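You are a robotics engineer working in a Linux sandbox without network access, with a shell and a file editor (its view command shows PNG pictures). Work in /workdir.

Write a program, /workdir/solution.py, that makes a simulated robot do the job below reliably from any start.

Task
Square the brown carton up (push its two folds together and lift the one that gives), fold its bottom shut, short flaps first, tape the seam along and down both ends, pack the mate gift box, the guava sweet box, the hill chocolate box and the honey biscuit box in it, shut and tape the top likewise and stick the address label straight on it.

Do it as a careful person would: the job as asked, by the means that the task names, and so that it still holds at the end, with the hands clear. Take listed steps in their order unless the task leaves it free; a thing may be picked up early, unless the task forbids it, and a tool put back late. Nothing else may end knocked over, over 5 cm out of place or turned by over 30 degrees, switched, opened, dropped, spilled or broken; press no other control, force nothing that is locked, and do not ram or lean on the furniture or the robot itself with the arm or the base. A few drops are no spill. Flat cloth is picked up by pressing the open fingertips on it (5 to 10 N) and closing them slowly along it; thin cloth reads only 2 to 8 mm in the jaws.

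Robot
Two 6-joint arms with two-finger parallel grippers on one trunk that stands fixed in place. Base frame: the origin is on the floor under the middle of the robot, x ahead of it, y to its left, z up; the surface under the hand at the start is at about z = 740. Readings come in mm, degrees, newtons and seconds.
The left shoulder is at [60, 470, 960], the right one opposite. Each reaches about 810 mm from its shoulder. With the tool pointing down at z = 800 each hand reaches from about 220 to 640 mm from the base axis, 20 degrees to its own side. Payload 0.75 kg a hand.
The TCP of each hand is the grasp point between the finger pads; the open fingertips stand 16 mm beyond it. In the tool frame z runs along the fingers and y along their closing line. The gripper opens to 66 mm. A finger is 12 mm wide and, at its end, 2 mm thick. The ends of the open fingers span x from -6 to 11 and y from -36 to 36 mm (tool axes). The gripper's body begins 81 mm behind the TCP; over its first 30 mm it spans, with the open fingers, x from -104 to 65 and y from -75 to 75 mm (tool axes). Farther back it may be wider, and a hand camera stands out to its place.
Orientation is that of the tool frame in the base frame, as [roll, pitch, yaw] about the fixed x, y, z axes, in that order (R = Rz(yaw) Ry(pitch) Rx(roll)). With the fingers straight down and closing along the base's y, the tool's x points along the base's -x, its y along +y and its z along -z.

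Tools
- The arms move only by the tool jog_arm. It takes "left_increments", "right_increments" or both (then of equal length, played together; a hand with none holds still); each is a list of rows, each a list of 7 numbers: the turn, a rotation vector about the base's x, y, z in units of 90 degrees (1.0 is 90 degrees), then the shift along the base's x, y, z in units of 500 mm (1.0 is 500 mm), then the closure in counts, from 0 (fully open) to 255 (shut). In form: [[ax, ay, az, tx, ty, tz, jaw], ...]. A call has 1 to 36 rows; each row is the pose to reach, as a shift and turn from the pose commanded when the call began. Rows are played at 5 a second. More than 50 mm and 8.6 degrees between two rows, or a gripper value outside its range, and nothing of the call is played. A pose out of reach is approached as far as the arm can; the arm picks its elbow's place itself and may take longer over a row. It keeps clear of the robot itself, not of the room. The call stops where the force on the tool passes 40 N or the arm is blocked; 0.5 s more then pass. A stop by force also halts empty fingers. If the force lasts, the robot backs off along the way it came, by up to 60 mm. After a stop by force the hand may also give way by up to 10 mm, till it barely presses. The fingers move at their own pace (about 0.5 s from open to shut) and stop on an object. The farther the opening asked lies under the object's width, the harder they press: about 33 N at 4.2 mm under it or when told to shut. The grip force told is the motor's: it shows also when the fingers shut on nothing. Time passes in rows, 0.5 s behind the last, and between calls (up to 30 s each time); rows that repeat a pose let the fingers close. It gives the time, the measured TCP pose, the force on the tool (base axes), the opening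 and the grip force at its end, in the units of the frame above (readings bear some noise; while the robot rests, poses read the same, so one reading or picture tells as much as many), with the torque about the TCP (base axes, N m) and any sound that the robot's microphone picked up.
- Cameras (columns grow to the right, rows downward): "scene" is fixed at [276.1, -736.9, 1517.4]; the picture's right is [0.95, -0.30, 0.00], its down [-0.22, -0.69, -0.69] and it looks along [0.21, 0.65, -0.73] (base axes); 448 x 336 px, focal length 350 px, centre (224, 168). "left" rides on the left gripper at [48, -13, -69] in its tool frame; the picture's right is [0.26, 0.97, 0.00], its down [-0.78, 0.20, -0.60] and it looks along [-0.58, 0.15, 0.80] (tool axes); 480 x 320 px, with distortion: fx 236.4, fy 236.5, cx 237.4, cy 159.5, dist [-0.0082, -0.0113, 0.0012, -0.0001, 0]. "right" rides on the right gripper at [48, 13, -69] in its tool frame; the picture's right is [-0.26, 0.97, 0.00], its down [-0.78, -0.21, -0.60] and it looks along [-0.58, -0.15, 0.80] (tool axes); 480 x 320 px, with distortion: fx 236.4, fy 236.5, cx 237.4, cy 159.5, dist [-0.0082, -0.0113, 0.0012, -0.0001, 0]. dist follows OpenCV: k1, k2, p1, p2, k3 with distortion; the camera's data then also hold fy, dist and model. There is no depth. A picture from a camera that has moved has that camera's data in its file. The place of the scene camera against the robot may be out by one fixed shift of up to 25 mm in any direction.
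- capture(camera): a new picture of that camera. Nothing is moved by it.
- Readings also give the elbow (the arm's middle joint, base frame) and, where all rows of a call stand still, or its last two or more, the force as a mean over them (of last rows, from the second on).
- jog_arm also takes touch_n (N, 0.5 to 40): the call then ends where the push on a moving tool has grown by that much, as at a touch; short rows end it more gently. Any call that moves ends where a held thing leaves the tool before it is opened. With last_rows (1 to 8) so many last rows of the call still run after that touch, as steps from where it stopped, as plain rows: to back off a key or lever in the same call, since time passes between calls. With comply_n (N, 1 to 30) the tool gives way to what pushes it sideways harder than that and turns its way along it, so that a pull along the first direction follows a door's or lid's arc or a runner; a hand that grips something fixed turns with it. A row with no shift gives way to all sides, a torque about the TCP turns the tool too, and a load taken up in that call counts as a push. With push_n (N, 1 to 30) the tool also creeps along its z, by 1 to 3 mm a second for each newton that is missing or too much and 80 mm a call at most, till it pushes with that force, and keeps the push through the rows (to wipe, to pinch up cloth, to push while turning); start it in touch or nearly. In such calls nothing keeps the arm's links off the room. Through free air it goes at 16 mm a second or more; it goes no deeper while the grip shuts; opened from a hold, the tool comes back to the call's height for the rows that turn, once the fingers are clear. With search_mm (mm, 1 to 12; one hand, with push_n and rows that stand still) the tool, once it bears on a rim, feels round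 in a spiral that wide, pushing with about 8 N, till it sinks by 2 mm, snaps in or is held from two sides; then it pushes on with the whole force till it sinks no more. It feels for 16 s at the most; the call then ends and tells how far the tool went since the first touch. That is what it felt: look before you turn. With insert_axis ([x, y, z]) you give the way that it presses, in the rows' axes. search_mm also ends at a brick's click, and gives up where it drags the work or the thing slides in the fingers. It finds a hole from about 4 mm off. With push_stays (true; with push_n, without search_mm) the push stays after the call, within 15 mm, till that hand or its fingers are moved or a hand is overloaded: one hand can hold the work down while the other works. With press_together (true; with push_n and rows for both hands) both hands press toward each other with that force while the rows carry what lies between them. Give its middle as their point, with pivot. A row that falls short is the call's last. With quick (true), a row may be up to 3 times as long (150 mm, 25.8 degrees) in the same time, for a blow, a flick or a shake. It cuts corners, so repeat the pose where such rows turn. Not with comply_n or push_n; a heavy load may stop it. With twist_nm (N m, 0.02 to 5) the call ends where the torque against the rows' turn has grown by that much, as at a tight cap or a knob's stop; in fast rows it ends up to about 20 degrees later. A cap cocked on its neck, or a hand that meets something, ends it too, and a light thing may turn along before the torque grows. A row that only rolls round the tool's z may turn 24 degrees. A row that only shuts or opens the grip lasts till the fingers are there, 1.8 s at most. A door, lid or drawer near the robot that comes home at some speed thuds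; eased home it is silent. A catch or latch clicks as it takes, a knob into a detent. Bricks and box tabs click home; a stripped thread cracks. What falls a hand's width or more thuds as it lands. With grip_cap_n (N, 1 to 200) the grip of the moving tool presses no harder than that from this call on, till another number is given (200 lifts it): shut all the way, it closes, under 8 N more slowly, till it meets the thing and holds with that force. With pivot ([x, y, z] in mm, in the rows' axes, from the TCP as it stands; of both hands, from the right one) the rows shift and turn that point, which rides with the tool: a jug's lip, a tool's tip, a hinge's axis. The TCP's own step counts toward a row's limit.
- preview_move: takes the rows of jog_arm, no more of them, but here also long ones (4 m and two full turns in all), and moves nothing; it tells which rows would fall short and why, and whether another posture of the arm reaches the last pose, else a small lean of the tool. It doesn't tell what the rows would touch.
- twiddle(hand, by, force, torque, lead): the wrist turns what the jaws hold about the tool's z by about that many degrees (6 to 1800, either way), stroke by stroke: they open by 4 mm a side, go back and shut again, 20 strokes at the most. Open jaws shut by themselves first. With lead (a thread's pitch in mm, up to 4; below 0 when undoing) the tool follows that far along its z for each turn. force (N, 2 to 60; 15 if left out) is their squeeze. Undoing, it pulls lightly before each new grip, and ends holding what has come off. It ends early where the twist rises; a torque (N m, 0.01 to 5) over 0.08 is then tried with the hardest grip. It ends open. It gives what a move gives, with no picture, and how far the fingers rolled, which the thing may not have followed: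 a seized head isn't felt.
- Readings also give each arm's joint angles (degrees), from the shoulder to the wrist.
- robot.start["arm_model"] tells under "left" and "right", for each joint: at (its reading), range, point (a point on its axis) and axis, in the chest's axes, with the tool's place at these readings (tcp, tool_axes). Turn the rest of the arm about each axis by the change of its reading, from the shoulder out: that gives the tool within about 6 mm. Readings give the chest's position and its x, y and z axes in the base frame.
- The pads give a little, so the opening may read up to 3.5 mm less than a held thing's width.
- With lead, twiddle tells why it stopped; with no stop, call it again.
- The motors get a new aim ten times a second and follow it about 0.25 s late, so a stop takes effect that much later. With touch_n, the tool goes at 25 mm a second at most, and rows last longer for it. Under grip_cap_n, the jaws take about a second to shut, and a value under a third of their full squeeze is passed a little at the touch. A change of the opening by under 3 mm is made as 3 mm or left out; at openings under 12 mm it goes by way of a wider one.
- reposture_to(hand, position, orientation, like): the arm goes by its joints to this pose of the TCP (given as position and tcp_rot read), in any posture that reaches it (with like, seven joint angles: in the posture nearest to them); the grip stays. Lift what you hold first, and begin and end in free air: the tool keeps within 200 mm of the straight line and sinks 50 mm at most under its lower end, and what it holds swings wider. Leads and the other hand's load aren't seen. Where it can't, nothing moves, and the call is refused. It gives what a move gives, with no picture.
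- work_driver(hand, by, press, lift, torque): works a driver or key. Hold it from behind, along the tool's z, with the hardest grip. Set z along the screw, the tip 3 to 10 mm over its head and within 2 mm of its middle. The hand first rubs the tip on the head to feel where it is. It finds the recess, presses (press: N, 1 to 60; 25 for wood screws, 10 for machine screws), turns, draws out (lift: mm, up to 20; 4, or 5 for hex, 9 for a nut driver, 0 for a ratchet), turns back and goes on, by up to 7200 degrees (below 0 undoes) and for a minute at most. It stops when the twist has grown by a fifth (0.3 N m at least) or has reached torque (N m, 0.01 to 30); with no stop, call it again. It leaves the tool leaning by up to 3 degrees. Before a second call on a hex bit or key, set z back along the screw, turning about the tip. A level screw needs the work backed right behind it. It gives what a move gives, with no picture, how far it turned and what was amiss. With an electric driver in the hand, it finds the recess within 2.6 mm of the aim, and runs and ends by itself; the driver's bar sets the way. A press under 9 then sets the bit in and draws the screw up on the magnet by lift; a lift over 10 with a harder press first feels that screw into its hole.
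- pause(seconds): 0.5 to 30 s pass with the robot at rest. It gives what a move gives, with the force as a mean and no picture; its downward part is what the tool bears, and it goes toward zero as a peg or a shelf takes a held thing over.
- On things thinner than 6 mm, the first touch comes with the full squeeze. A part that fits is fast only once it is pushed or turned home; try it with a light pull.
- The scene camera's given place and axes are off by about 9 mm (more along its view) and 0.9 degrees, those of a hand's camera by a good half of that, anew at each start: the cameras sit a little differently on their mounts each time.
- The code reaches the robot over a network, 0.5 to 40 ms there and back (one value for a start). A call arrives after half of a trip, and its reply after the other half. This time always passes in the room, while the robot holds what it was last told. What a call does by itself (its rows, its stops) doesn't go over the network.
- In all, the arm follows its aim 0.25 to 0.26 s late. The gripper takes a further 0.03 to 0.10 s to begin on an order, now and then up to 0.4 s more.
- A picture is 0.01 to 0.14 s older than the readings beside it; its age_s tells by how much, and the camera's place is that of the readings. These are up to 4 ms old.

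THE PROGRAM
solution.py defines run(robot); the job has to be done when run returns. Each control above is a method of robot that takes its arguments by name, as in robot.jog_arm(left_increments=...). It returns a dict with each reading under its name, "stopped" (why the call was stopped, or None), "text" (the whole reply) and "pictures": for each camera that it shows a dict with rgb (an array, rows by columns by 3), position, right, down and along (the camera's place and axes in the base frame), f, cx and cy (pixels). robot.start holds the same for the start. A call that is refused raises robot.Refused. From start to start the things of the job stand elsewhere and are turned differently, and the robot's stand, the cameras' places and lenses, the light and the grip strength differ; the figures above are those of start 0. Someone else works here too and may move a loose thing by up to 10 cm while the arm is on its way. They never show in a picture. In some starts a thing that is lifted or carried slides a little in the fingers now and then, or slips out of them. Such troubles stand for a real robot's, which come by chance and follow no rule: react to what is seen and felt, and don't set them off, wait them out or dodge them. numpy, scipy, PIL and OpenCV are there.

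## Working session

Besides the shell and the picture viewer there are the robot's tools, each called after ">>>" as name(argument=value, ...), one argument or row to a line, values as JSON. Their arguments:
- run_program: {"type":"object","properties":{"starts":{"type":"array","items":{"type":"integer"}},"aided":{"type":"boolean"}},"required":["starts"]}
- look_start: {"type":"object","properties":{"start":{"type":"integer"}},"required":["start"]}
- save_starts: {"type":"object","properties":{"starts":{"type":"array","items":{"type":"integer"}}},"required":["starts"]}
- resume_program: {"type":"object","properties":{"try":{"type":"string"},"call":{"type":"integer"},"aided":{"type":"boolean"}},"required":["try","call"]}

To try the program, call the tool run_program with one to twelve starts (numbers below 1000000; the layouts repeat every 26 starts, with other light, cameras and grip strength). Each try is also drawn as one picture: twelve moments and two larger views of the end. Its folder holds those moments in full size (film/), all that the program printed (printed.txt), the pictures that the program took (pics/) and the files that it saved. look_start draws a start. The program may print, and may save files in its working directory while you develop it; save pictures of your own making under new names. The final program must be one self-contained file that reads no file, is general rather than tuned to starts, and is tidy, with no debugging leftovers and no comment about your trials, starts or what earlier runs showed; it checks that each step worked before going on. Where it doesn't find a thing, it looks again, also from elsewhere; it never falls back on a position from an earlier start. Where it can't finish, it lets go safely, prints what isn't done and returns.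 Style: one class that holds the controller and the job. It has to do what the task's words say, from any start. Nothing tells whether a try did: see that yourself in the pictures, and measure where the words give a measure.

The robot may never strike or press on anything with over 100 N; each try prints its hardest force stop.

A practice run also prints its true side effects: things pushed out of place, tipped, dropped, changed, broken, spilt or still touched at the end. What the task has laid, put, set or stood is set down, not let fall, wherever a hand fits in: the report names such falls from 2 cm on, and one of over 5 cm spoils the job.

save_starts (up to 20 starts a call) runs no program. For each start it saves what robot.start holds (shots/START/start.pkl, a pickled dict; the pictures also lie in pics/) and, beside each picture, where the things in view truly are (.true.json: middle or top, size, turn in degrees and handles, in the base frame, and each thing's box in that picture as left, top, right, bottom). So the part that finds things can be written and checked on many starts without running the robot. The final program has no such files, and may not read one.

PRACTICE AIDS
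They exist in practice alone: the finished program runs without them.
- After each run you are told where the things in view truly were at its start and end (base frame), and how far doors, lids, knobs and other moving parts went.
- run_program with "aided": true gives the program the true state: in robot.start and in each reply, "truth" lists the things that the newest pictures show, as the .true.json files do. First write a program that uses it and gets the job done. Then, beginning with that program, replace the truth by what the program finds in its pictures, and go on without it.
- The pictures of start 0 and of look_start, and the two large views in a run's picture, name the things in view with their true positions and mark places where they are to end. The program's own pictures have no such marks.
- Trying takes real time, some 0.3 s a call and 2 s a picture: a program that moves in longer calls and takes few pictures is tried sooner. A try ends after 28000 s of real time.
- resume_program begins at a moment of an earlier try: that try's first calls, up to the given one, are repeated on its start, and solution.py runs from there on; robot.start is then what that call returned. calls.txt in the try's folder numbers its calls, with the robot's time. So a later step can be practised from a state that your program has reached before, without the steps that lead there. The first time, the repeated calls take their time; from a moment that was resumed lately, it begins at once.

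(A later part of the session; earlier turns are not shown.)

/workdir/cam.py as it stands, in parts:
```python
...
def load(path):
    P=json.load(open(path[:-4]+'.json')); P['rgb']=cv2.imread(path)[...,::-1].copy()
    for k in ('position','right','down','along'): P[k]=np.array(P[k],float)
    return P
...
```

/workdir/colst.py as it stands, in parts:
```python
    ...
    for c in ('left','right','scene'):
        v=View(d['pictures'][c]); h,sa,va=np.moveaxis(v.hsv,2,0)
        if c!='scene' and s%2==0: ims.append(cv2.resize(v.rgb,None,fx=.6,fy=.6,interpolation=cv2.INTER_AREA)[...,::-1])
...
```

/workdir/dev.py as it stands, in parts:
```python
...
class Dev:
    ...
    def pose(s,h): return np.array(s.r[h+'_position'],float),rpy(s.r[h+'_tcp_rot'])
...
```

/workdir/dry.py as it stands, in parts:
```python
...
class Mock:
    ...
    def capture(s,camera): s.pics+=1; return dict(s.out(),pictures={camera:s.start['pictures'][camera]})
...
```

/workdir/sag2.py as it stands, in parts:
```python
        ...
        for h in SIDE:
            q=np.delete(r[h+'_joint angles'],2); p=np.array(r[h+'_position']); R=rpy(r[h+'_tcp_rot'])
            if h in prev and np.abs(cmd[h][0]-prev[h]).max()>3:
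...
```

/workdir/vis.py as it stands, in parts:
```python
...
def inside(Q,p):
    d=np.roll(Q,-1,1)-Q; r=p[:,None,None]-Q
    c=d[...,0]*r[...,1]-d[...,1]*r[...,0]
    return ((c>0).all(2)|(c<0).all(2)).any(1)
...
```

```bash
cd /workdir; python3 - <<'E'
import pickle,numpy as np
S=set()
for s in range(26):
    d=pickle.load(open(f'/workdir/shots/{s}/start.pkl','rb'))
    S.add((tuple(np.round(d['arm_model']['left']['point'][1],-1)),tuple(np.round(d['arm_model']['right']['point'][1],-1)),tuple(np.round(d['chest position']))))
print(S)
E
mkdir -p src; cat > src/a_head.py <<'E'
"""Makes up, packs, tapes and labels a carton with two arms.

Lengths are in mm and angles in degrees. A pose is (TCP position, tool axes, opening).
The carton's own axes are `along` its seam, toward the robot, and `across` it, toward the left.
"""
import itertools
import re
from types import SimpleNamespace

import cv2
import numpy as np
from scipy.spatial.transform import Rotation

X, Y, Z = np.eye(3)
HANDS = LEFT, RIGHT = 'left', 'right'
SIDE = {LEFT: -1, RIGHT: 1}

# The robot.
SHOULDER = {LEFT: np.array([60.0, 470, 960]), RIGHT: np.array([60.0, -470, 960])}
UPPER_ARM, ELBOW_CRANK, FOREARM, WRIST, REACH = 305.9, 11.31, 300.0, 199.7, 590.0
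JOINT_LOW = np.array([-175, -104, 33, -175, -105, -175])
JOINT_HIGH = np.array([175, 70, 178, 175, 126, 175])
OPEN, FINGERTIP, DROOP = 66.0, 16.0, 6.0
# Spread of an arm's faults: joint zeros, place of the arm, place and turn of its camera.
FAULT_SPREAD = np.array([1, .4, .4, 3, 1.5, 3, 3, 3, 3, 3.5, 3.5, 3.5, .5, .5, .5])

# The things.
TABLE = 740.0
HALF_LENGTH, HALF_WIDTH, WALL, FLAP = 122.0, 87.0, 101.0, 86.0
BOXES = {'mate gift box': ('green', (105, 55, 40)), 'guava sweet box': ('red', (90, 54, 34)),
         'hill chocolate box': ('purple', (100, 48, 26)), 'honey biscuit box': ('yellow', (85, 55, 40))}
LABEL, LABEL_HEIGHT = (114, 76), 75
# Colours as log(red / green) and log(blue / green), less those of the table.
TINTS = [('table', 0, 0), ('table', .07, -.09), ('table', -.05, .07), ('grey', .17, .22), ('grey', .1, .36),
         ('green', -.27, -.2), ('red', 1.1, .27), ('red', .75, .27), ('purple', .48, .68),
         ('yellow', .3, -.5), ('yellow', .5, -.7), ('card', .38, -.06), ('card', .53, -.2),
         ('orange', .8, -.15), ('orange', .8, -.55)]


def vec(*parts):
    return np.array(parts, float)


def norm(v):
    return float(np.linalg.norm(v))


def unit(v):
    return v / (norm(v) + 1e-12)


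def wrap(angle, period=360):
    return (angle + period / 2) % period - period / 2


def sin(angle):
    return np.sin(np.radians(angle))


def cos(angle):
    return np.cos(np.radians(angle))


def heading(yaw):
    return vec(cos(yaw), sin(yaw), 0)


def yaw_of(v):
    return np.degrees(np.arctan2(v[1], v[0]))


def turn(rotation_vector):
    return cv2.Rodrigues(np.radians(rotation_vector))[0]


def turn_of(matrix):
    return Rotation.from_matrix(matrix).as_rotvec(degrees=True)


def axes(z, x):
    """Tool axes with the fingers along z and the camera's side toward x."""
    z = unit(z)
    y = unit(np.cross(z, x))
    return np.column_stack([np.cross(y, z), y, z])


def tips_at(point, tool, opening, side=0):
    """The pose with the fingertips' middle (or, by `side`, one fingertip) at a point."""
    return point - tool @ vec(0, side * opening / 2, FINGERTIP), tool, opening


def shifted(pose, shift=0, opening=None):
    return pose[0] + shift, pose[1], pose[2] if opening is None else opening


def backed(pose, distance, opening=None):
    return shifted(pose, -distance * pose[1][:, 2], opening)


def forward(hand, q):
    """TCP, tool axes and elbow at these joint angles."""
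    side = SIDE[hand]
    upper = turn(Z * side * q[0]) @ turn(Y * (q[1] + ELBOW_CRANK))
    lower = upper @ turn(Y * (q[2] - ELBOW_CRANK))
    tool = lower @ turn(Z * side * q[3]) @ turn(Y * q[4]) @ turn(Z * side * q[5])
    elbow = SHOULDER[hand] + upper[:, 2] * UPPER_ARM
    return elbow + lower[:, 2] * FOREARM + tool[:, 2] * WRIST, tool, elbow


def inverse(hand, pose, flipped=False):
    """Joint angles for a pose; the arm is stretched toward one that is out of reach."""
    side = SIDE[hand]
    wrist = pose[0] - pose[1][:, 2] * WRIST - SHOULDER[hand]
    bend = np.degrees(np.arccos(np.clip((wrist @ wrist - UPPER_ARM ** 2 - FOREARM ** 2)
                                        / (2 * UPPER_ARM * FOREARM), -1, 1)))
    lean = yaw_of((wrist[2], norm(wrist[:2]))) - yaw_of((UPPER_ARM + FOREARM * cos(bend), FOREARM * sin(bend)))
    m = (turn(Z * yaw_of(wrist)) @ turn(Y * (lean + bend))).T @ pose[1]
    roll, pitch, spin = yaw_of(m[:, 2]), np.degrees(np.arccos(np.clip(m[2, 2], -1, 1))), yaw_of((-m[2, 0], m[2, 1]))
    if flipped:
        roll, pitch, spin = wrap(roll + 180), -pitch, wrap(spin + 180)
    return vec(side * yaw_of(wrist), lean - ELBOW_CRANK, bend + ELBOW_CRANK, side * roll, pitch, side * spin)


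def leeway(hand, pose, flipped=False):
    """Degrees between a pose and the nearest joint limit; below zero it is out of reach."""
    q = inverse(hand, pose, flipped)
    spare = REACH - norm(pose[0] - pose[1][:, 2] * WRIST - SHOULDER[hand])
    return min((q - JOINT_LOW).min(), (JOINT_HIGH - q).min(), spare / 2)


def hull(opening):
    """Points on the outside of the gripper, in tool axes."""
    points = [(x * (6 + .325 * d), y * (opening / 2 + 2 + .46 * d), d)
              for d in (0, 15, 30, 50, 75) for x in (-1, 1) for y in (-1, 1)]
    points += itertools.product((-22, 22), (-75, -38, 0, 38, 75), (97, 121))
    points += itertools.product((-120, -85, -50), (-25, 25), (111, 156))
    points += itertools.product((45, 70), (-30, 30), (80, 125))
    points += itertools.product((-30, 30), (-30, 30), (160, 200, 240))
    return np.array(points) * (1, 1, -1) + Z * FINGERTIP


def block(foot, yaw, size):
    """An upright block as (middle, axes, half size)."""
    return vec(*foot) + Z * size[2] / 2, turn(Z * yaw), vec(*size) / 2


def clearance(points, blocks):
    """Least distance from points to blocks, negative inside."""
    return min((np.abs((points - middle) @ frame) - half).max(1).min() for middle, frame, half in blocks)


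def quad(corner, a, b):
    return np.array([corner, corner + a, corner + a + b, corner + b])


def plate(middle, a, b):
    return quad(middle - a / 2 - b / 2, a, b)


def faces(middle, frame, half):
    """The top and the sides of a block."""
    a, b, c = (frame * half).T
    return np.array([plate(middle + c, 2 * a, 2 * b)] + [plate(middle + s * u, 2 * v, 2 * c)
                                                         for u, v in ((a, b), (b, a)) for s in (-1, 1)])


def flat_shape(x, y, yaw):
    """The flat carton, by the middle of its left fold and the way to the right one."""
    fold, u, w = vec(x, y, TABLE), heading(yaw), heading(yaw + 90)
    sheets = (2, 170, 267, 10.5), (170, 410, 275, 13), (2, 240, 274, 3), (240, 410, 267, 6)
    return np.array([plate(fold + u * (a + b) / 2 + Z * z, u * (b - a), w * width) for a, b, width, z in sheets])


def outline(quads, shape):
    """Points on the outline of quads in a picture, as (face, edge, share of it, outward normal)."""
    sides = np.roll(quads, -1, 1) - quads
    length = np.linalg.norm(sides, axis=2)
    counts = np.clip(length // 5, 1, 60).astype(int).ravel()
    face, edge = np.divmod(np.repeat(np.arange(len(counts)), counts), 4)
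    share = np.concatenate([(np.arange(n) + .5) / n for n in counts])
    point = quads[face, edge] + share[:, None] * sides[face, edge]
    normal = sides[face, edge][:, ::-1] * (1, -1) / (length[face, edge, None] + 1e-9)

    def covered(p):
        offset = p[:, None, None] - quads
        cross = sides[..., 0] * offset[..., 1] - sides[..., 1] * offset[..., 0]
        return ((cross > 0).all(2) | (cross < 0).all(2)).any(1)

    ahead, behind = covered(point + .4 * normal), covered(point - .4 * normal)
    keep = (ahead != behind) & (point > 5).all(1) & (point < vec(shape[1], shape[0]) - 6).all(1)
    return face[keep], edge[keep], share[keep], (normal * np.where(ahead, -1, 1)[:, None])[keep]


def sample(image, pixels):
    pixels = pixels.astype(np.float32)
    return cv2.remap(image, pixels[..., 0], pixels[..., 1], cv2.INTER_LINEAR)


E
cat > src/c_see.py <<'E'
    # Seeing

    def look(self, hand):
        """A picture from a hand's camera, with a mask for each colour."""
        reply = self.robot.capture(camera=hand)
        return self.view_of(hand, reply['pictures'][hand], self.joints(hand))

    def view_of(self, hand, shot, joints):
        lens = np.array([[shot['f'], 0, shot['cx']], [0, shot.get('fy', shot['f']), shot['cy']], [0, 0, 1]])
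        rgb = cv2.undistort(shot['rgb'], lens, vec(*shot.get('dist', [0] * 5))).astype(np.float32)
        smooth = cv2.GaussianBlur(rgb, (0, 0), .7)
        light = np.log(smooth + 8)
        tint = light[..., ::2] - light[..., 1:2]
        table = (np.abs(tint - self.table_tint[hand]).max(2) < .13) & (tint.max(2) < -.06) & (smooth[..., 1] > 50)
        if table.mean() > .05:
            self.table_tint[hand] = np.median(tint[table], 0)
        distance = ((tint[:, :, None] - self.table_tint[hand] - [t[1:] for t in TINTS]) ** 2).sum(3)
        kind = np.array([t[0] for t in TINTS])[distance.argmin(2)]
        kind[smooth.max(2) < 24] = 'grey'
        masks = {name: (kind == name).astype(np.float32) for name, _, _ in TINTS}
        masks['white'] = masks['grey'] * (smooth.min(2) > 150)
        masks['hidden'] = cv2.morphologyEx(masks['grey'] - masks['white'], cv2.MORPH_OPEN, np.ones((4, 4)))
        return SimpleNamespace(hand=hand, lens=lens, rgb=rgb, masks=masks, joints=joints, eye=vec(*shot['position']),
                               axes=np.column_stack([shot['right'], shot['down'], shot['along']]))

    def camera(self, view, fault=None):
        """The true place and axes of the camera that took a view."""
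        fault = self.fault[view.hand] if fault is None else fault
        read, tool, _ = forward(view.hand, view.joints)
        true, true_tool, _ = forward(view.hand, view.joints + fault[:6])
        eye = true + fault[6:9] + true_tool @ ((view.eye - read) @ tool + fault[9:12])
        return eye, true_tool @ tool.T @ view.axes @ turn(fault[12:])

    def project(self, view, points, fault=None):
        eye, frame = self.camera(view, fault)
        rays = (points - eye) @ frame @ view.lens.T
        return rays[..., :2] / np.maximum(rays[..., 2:], 1)

    def floor_map(self, views, colour, height):
        """Per cell of the table: 1 where the views show the colour at that height, -1 where another, 0 if hidden."""
        votes, weights = 0, 1e-3
        for view in views:
            pixels = self.project(view, self.cells + Z * height)
            rays = self.cells + Z * height - view.eye
            blank = view.masks['hidden'] + view.masks['white'] * (colour != 'white')
            seen = sample(1 - blank * (colour != 'white'), pixels) * (rays[..., 2] ** 2 / (rays ** 2).sum(2)) ** 2
            votes, weights = votes + seen * (2 * sample(view.masks[colour], pixels) - 1), weights + seen
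        return (votes / (weights + .05)).astype(np.float32)

    def scan(self, views, colour, height, size, yaws, allowed=True):
        """Where a level rectangle of a colour fits best, as (x, y, yaw) and a score up to 1."""
        chart, best = self.floor_map(views, colour, height), (None, -1)
        half = int(np.hypot(*size) / 2 / CELL) + 6
        grid = np.stack(np.mgrid[-half:half + 1, -half:half + 1], -1) * CELL
        for yaw in yaws:
            out = (np.abs(grid @ turn(Z * yaw)[:2, :2]) - vec(*size) / 2).max(2)
            inner, rim = out < 0, (out > 3) & (out < 22)
            score = cv2.filter2D(chart, -1, (.6 * inner / inner.sum() - .4 * rim / rim.sum()).astype(np.float32),
                                 borderType=cv2.BORDER_CONSTANT) * allowed
            if score.max() > best[1]:
                best = vec(*self.cells[np.unravel_index(score.argmax(), score.shape)][:2], yaw), score.max()
        return best

    def edges(self, view, colour, quads, reach):
        """Seeks the colour's edge across the model's outline: which points, their normals and where it was found."""
        face, edge, share, normal = outline(self.project(view, quads), view.rgb.shape)
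        if not len(face):
            return None
        start = self.project(view, quads[face, edge] * (1 - share[:, None]) + quads[face, (edge + 1) % 4] * share[:, None])
        steps = np.arange(-reach - 4, reach + 4.1, .5)
        lines = start[:, None] + steps[:, None] * normal[:, None]
        mask = view.masks[colour] if colour != 'card' else view.masks[colour]
        total = np.cumsum(sample(cv2.morphologyEx(mask, cv2.MORPH_CLOSE, np.ones((5, 5))), lines), 1)
        fall, where = (2 * total[:, 8:-8] - total[:, :-16] - total[:, 16:]) / 8, steps[8:-8] + .25
        best = np.argmax(fall - .25 * np.abs(where) / reach, 1)
        shades = sample(view.rgb, lines)
        slope = np.linalg.norm(shades[:, 2:] - shades[:, :-2], axis=2) ** 3 * (np.abs(steps[1:-1] - where[best, None]) < 1.8)
        found = start + normal * (slope @ steps[1:-1] / (slope.sum(1) + 1e-9))[:, None]
        shown = 1 - view.masks['hidden'] * (colour != 'white')
        good = (fall.max(1) > .55) & (sample(shown, (found + 4 * normal)[None])[0] > .5)
        open_view = sample(shown, (start + 4 * normal)[None])[0] > .5
        return SimpleNamespace(view=view, face=face[good], edge=edge[good], share=share[good, None],
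                               normal=normal[good], found=found[good], expected=(open_view | good).sum())

    def fit(self, views, model, guess, spread, reaches=(14, 8, 4, 3), calibrate=False):
        """Fits a model, which gives (colour, quads) pairs, to the outlines in the views.

        With `calibrate` the arms' faults are fitted along with it. Returns the values, their
        uncertainty, and the share of the outline in view that agrees."""
        n = len(guess)
        prior, spread = vec(*guess), vec(*spread)
        values = prior.copy()
        if calibrate:
            prior, spread = np.r_[prior, np.zeros(30)], np.r_[spread, FAULT_SPREAD, FAULT_SPREAD]
            values = np.r_[values, self.fault[LEFT], self.fault[RIGHT]]

        def faults(v):
            return dict(zip(HANDS, v[n:].reshape(2, -1))) if calibrate else self.fault

        def misses(v):
            parts, fault, out = model(v[:n]), faults(v), []
            for k, m in marks:
                quads = parts[k][1]
                points = quads[m.face, m.edge] * (1 - m.share) + quads[m.face, (m.edge + 1) % 4] * m.share
                out.append(((self.project(m.view, points, fault[m.view.hand]) - m.found) * m.normal).sum(1))
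            return np.concatenate(out)

        for reach in reaches:
            marks = [(k, self.edges(view, colour, quads, reach))
                     for view in views for k, (colour, quads) in enumerate(model(values[:n]))]
            marks = [(k, m) for k, m in marks if m]
            if sum(len(m.face) for _, m in marks) < 8:
                return values[:n], spread[:n], 0
            miss = left = misses(values)
            slope = np.array([misses(values + step) - miss for step in np.eye(len(values)) * .02]).T / .02
            for scale in (reach, reach / 2, reach / 4, reach / 4):
                weighted = slope.T / (1 + (left / scale) ** 2) / EDGE_NOISE ** 2
                information = weighted @ slope + np.diag(spread ** -2.0)
                step = -np.linalg.solve(information, weighted @ miss + (values - prior) / spread ** 2)
                left = miss + slope @ step
            values = values + step
            self.fault = faults(values)
        agree = (np.abs(left) < 2).sum() / sum(m.expected for _, m in marks)
        return values[:n], np.sqrt(np.diag(np.linalg.inv(information)))[:n], agree

E
cat > t_cal.py <<'E'
import pickle,time,sys
src=open('src/a_head.py').read()+'''
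CELL=4; EDGE_NOISE=2.0
class J:
    def __init__(self):
        self.fault={h:np.zeros(15) for h in HANDS}; self.table_tint={h:vec(-.18,-.22) for h in HANDS}
        self.cells=np.stack([*np.mgrid[140:780:CELL,-800:500:CELL],np.full((160,325),TABLE)],-1)
'''+open('src/c_see.py').read()
exec(src)
np.set_printoptions(precision=1,suppress=True,linewidth=200)
res=pickle.load(open('calres2.pkl','rb')); rng=np.random.default_rng(0)
for r,(run,st) in enumerate(((69,13),(70,11))):
    o=pickle.load(open(f'runs/{run:03d}_start{st}/cal.pkl','rb')); tr={t['name']:t for x in o for t in x['truth']}
    j=J(); t0=time.time(); V=[j.view_of(x['h'],x['P'],x['q']) for x in o]; print('view',(time.time()-t0)/28,j.table_tint)
    for trial in range(3):
      idx=list(rng.choice(14,4,replace=False))+list(14+rng.choice(14,4,replace=False)); vs=[V[i] for i in idx]
      for withbox in (0,1):
        j.fault={h:np.zeros(15) for h in HANDS}; t0=time.time()
        g,sc=j.scan(vs[4:],'card',10,(410,270),range(-130,-49,5)); g[:2]-=205*heading(g[2])[:2]
        x,sd,ag=j.fit(vs,lambda v:[('card',flat_shape(*v))],g,(50,50,10),(30,20,12,6,4),True)
        B=[j.scan(vs[:4],c,s[2],s[:2],range(0,180,10)) for c,s in BOXES.values()]
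        if withbox:
            def model(v): return [('card',flat_shape(*v[:3]))]+[(c,faces(*block((*w[:2],TABLE),w[2],s))) for (c,s),w in zip(BOXES.values(),v[3:].reshape(-1,3))]
            x,sd,ag=j.fit(vs,model,np.r_[x,np.ravel([b[0] for b in B])],(50,50,10)*5,(8,5,3,3),True)
        c=tr['brown carton']; out=[]
        for h,rg in (('left',range(14)),('right',range(14,28))):
            E=[]
            for i in rg:
                k=res[r*28+i]
                if k['c']<0.85: continue
                eye,fr=j.camera(V[i]); E.append(np.r_[turn_of(fr@(k['Rc']@turn(k['e'][:3])).T),eye-k['eye']-k['e'][3:]])
            E=np.array(E); out.append('%s mean %s sd %s'%(h[0],E.mean(0),E.std(0)))
        print(st,withbox,'%.1fs'%(time.time()-t0),'err',x[:3]-vec(c['centre'][0],c['centre'][1]+121,-90),'%.2f %.2f'%(sc,ag),*out)
    print([ (b[0],round(b[1],2)) for b in B])
    cols={'table':(0,90,0),'grey':(90,90,90),'green':(0,255,0),'red':(0,0,255),'purple':(255,0,200),'yellow':(0,255,255),'card':(120,170,220),'orange':(0,120,255),'white':(255,255,255)}
    ims=[]
    for v in V[:3]+V[14:17]:
        im=np.zeros(v.rgb.shape,np.uint8)
        for n,c in cols.items(): im[v.masks[n]>0]=c
        ims.append(im)
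    cv2.imwrite(f'view/c{st}.png',np.vstack([np.hstack(ims[:3]),np.hstack(ims[3:])]))
cv2.imwrite('view/a.png',np.vstack([cv2.imread(f'view/c{s}.png') for s in (13,11)]))
E
python3 t_cal.py
```

```text
{((np.float64(60.0), np.float64(470.0), np.float64(0.0)), (np.float64(60.0), np.float64(-470.0), np.float64(0.0)), (np.float64(-0.0), np.float64(-0.0), np.float64(960.0)))}
view 0.08529651165008545 {'left': array([-0.1, -0.2], dtype=float32), 'right': array([-0.2, -0.2], dtype=float32)}
13 0 0.5s err [-4.7 -2.   0.4] 0.62 0.96 l mean [-0.4  0.1  0.4 -6.2 -2.7 -4.1] sd [0.3 0.4 0.4 2.3 2.7 1.6] r mean [-0.4 -0.   0.4  0.1 -1.8  1.6] sd [0.7 0.5 0.3 2.3 1.7 2.5]
13 1 1.5s err [-2.  -2.4 -0.2] 0.62 0.72 l mean [-0.1 -0.2 -0.2 -4.1 -2.1 -1. ] sd [0.3 0.4 0.3 2.7 2.2 1.5] r mean [-0.5 -0.1 -0.2  0.1 -0.3  1.6] sd [0.4 0.6 0.3 2.3 1.  1.4]
13 0 0.5s err [-1.1  1.7  0.2] 0.51 0.96 l mean [-0.5 -0.2  0.3 -3.9  2.  -3.4] sd [0.3 0.2 0.5 1.3 2.3 1.2] r mean [ 0.3  0.4 -0.1  1.5  0.3 -0.3] sd [0.5 0.2 0.4 2.1 3.  1.9]
13 1 1.6s err [-0.2  1.8  0.1] 0.51 0.91 l mean [-0.3 -0.2 -0.2 -0.9  2.8  1.4] sd [0.3 0.2 0.4 0.7 1.2 0.8] r mean [ 0.   0.2 -0.2  0.8  2.   0.1] sd [0.3 0.4 0.3 3.5 2.4 1.4]
13 0 0.5s err [-7.3 -3.5  0.2] 0.55 0.95 l mean [-0.1  0.1  0.4 -7.  -3.3 -3. ] sd [0.3 0.3 0.3 3.1 2.8 1.5] r mean [-0.5  0.6  0.3 -2.2  0.1  2.5] sd [0.5 0.4 0.3 1.5 2.  2.6]
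13 1 1.6s err [-3.6 -3.  -0.7] 0.55 0.92 l mean [-0.   0.  -0.3 -2.6 -2.3  2.7] sd [0.4 0.3 0.4 1.1 1.7 0.6] r mean [-0.1  0.6 -0.3 -1.4 -1.1  2.8] sd [0.4 0.3 0.3 1.2 1.2 1.3]
[(array([352., 136.,  50.]), np.float32(0.6)), (array([300., 260.,  40.]), np.float32(0.9)), (array([480., 172., 160.]), np.float32(0.81)), (array([424., 312., 150.]), np.float32(0.9))]
view 0.08657145500183105 {'left': array([-0.2, -0.2], dtype=float32), 'right': array([-0.1, -0.3], dtype=float32)}
11 0 0.5s err [-3.2 -2.5 -0.2] 0.45 0.89 l mean [ 0.   0.2 -0.2 -0.8 -3.  -1.7] sd [0.2 0.2 0.2 1.4 3.9 1.2] r mean [ 0.4  0.3  0.   0.2  1.7 -0.7] sd [0.1 0.1 0.1 0.7 1.3 0.7]
11 1 1.6s err [-2.1 -4.9  0.1] 0.45 0.91 l mean [ 0.1  0.4  0.2 -1.4 -1.8  2.8] sd [0.2 0.2 0.2 3.  2.  1.3] r mean [ 0.1  0.3  0.1  0.4 -0.4  1.7] sd [0.1 0.2 0.1 1.5 1.3 1. ]
11 0 0.5s err [-1.8 -4.6 -0.1] 0.60 0.95 l mean [-0.   0.2  0.1 -1.1 -2.9 -0.8] sd [0.1 0.2 0.2 1.3 0.5 0.7] r mean [ 0.2 -0.   0.2 -0.4  0.4 -0.6] sd [0.1 0.2 0.1 0.9 1.  0.8]
11 1 1.6s err [-1.7 -3.9 -0.2] 0.60 0.68 l mean [ 0.2  0.2  0.1 -1.2 -0.7  2.3] sd [0.2 0.2 0.2 1.  0.8 0.7] r mean [ 0.2 -0.1  0.1 -1.   1.1 -1.1] sd [0.2 0.2 0.1 1.1 1.2 1.2]
11 0 0.5s err [-1.3 -5.9  0.3] 0.60 0.90 l mean [-0.2  0.   0.5 -2.2 -2.   0.4] sd [0.2 0.2 0.2 1.1 1.  0.5] r mean [ 0.1  0.   0.4  1.  -1.2 -0.4] sd [0.2 0.1 0.1 0.7 1.3 0.7]
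11 1 1.6s err [-2.  -4.7 -0.1] 0.60 0.91 l mean [ 0.   0.   0.2 -2.3 -0.4  2.4] sd [0.1 0.1 0.1 0.8 0.5 0.5] r mean [ 0.1  0.2  0.2 -0.5 -1.   1.2] sd [0.1 0.2 0.1 1.2 1.2 0.9]
[(array([328.,  68.,   0.]), np.float32(0.64)), (array([336., 244.,  80.]), np.float32(0.87)), (array([468., 132., 170.]), np.float32(0.8)), (array([512., 256.,  20.]), np.float32(0.79))]
```

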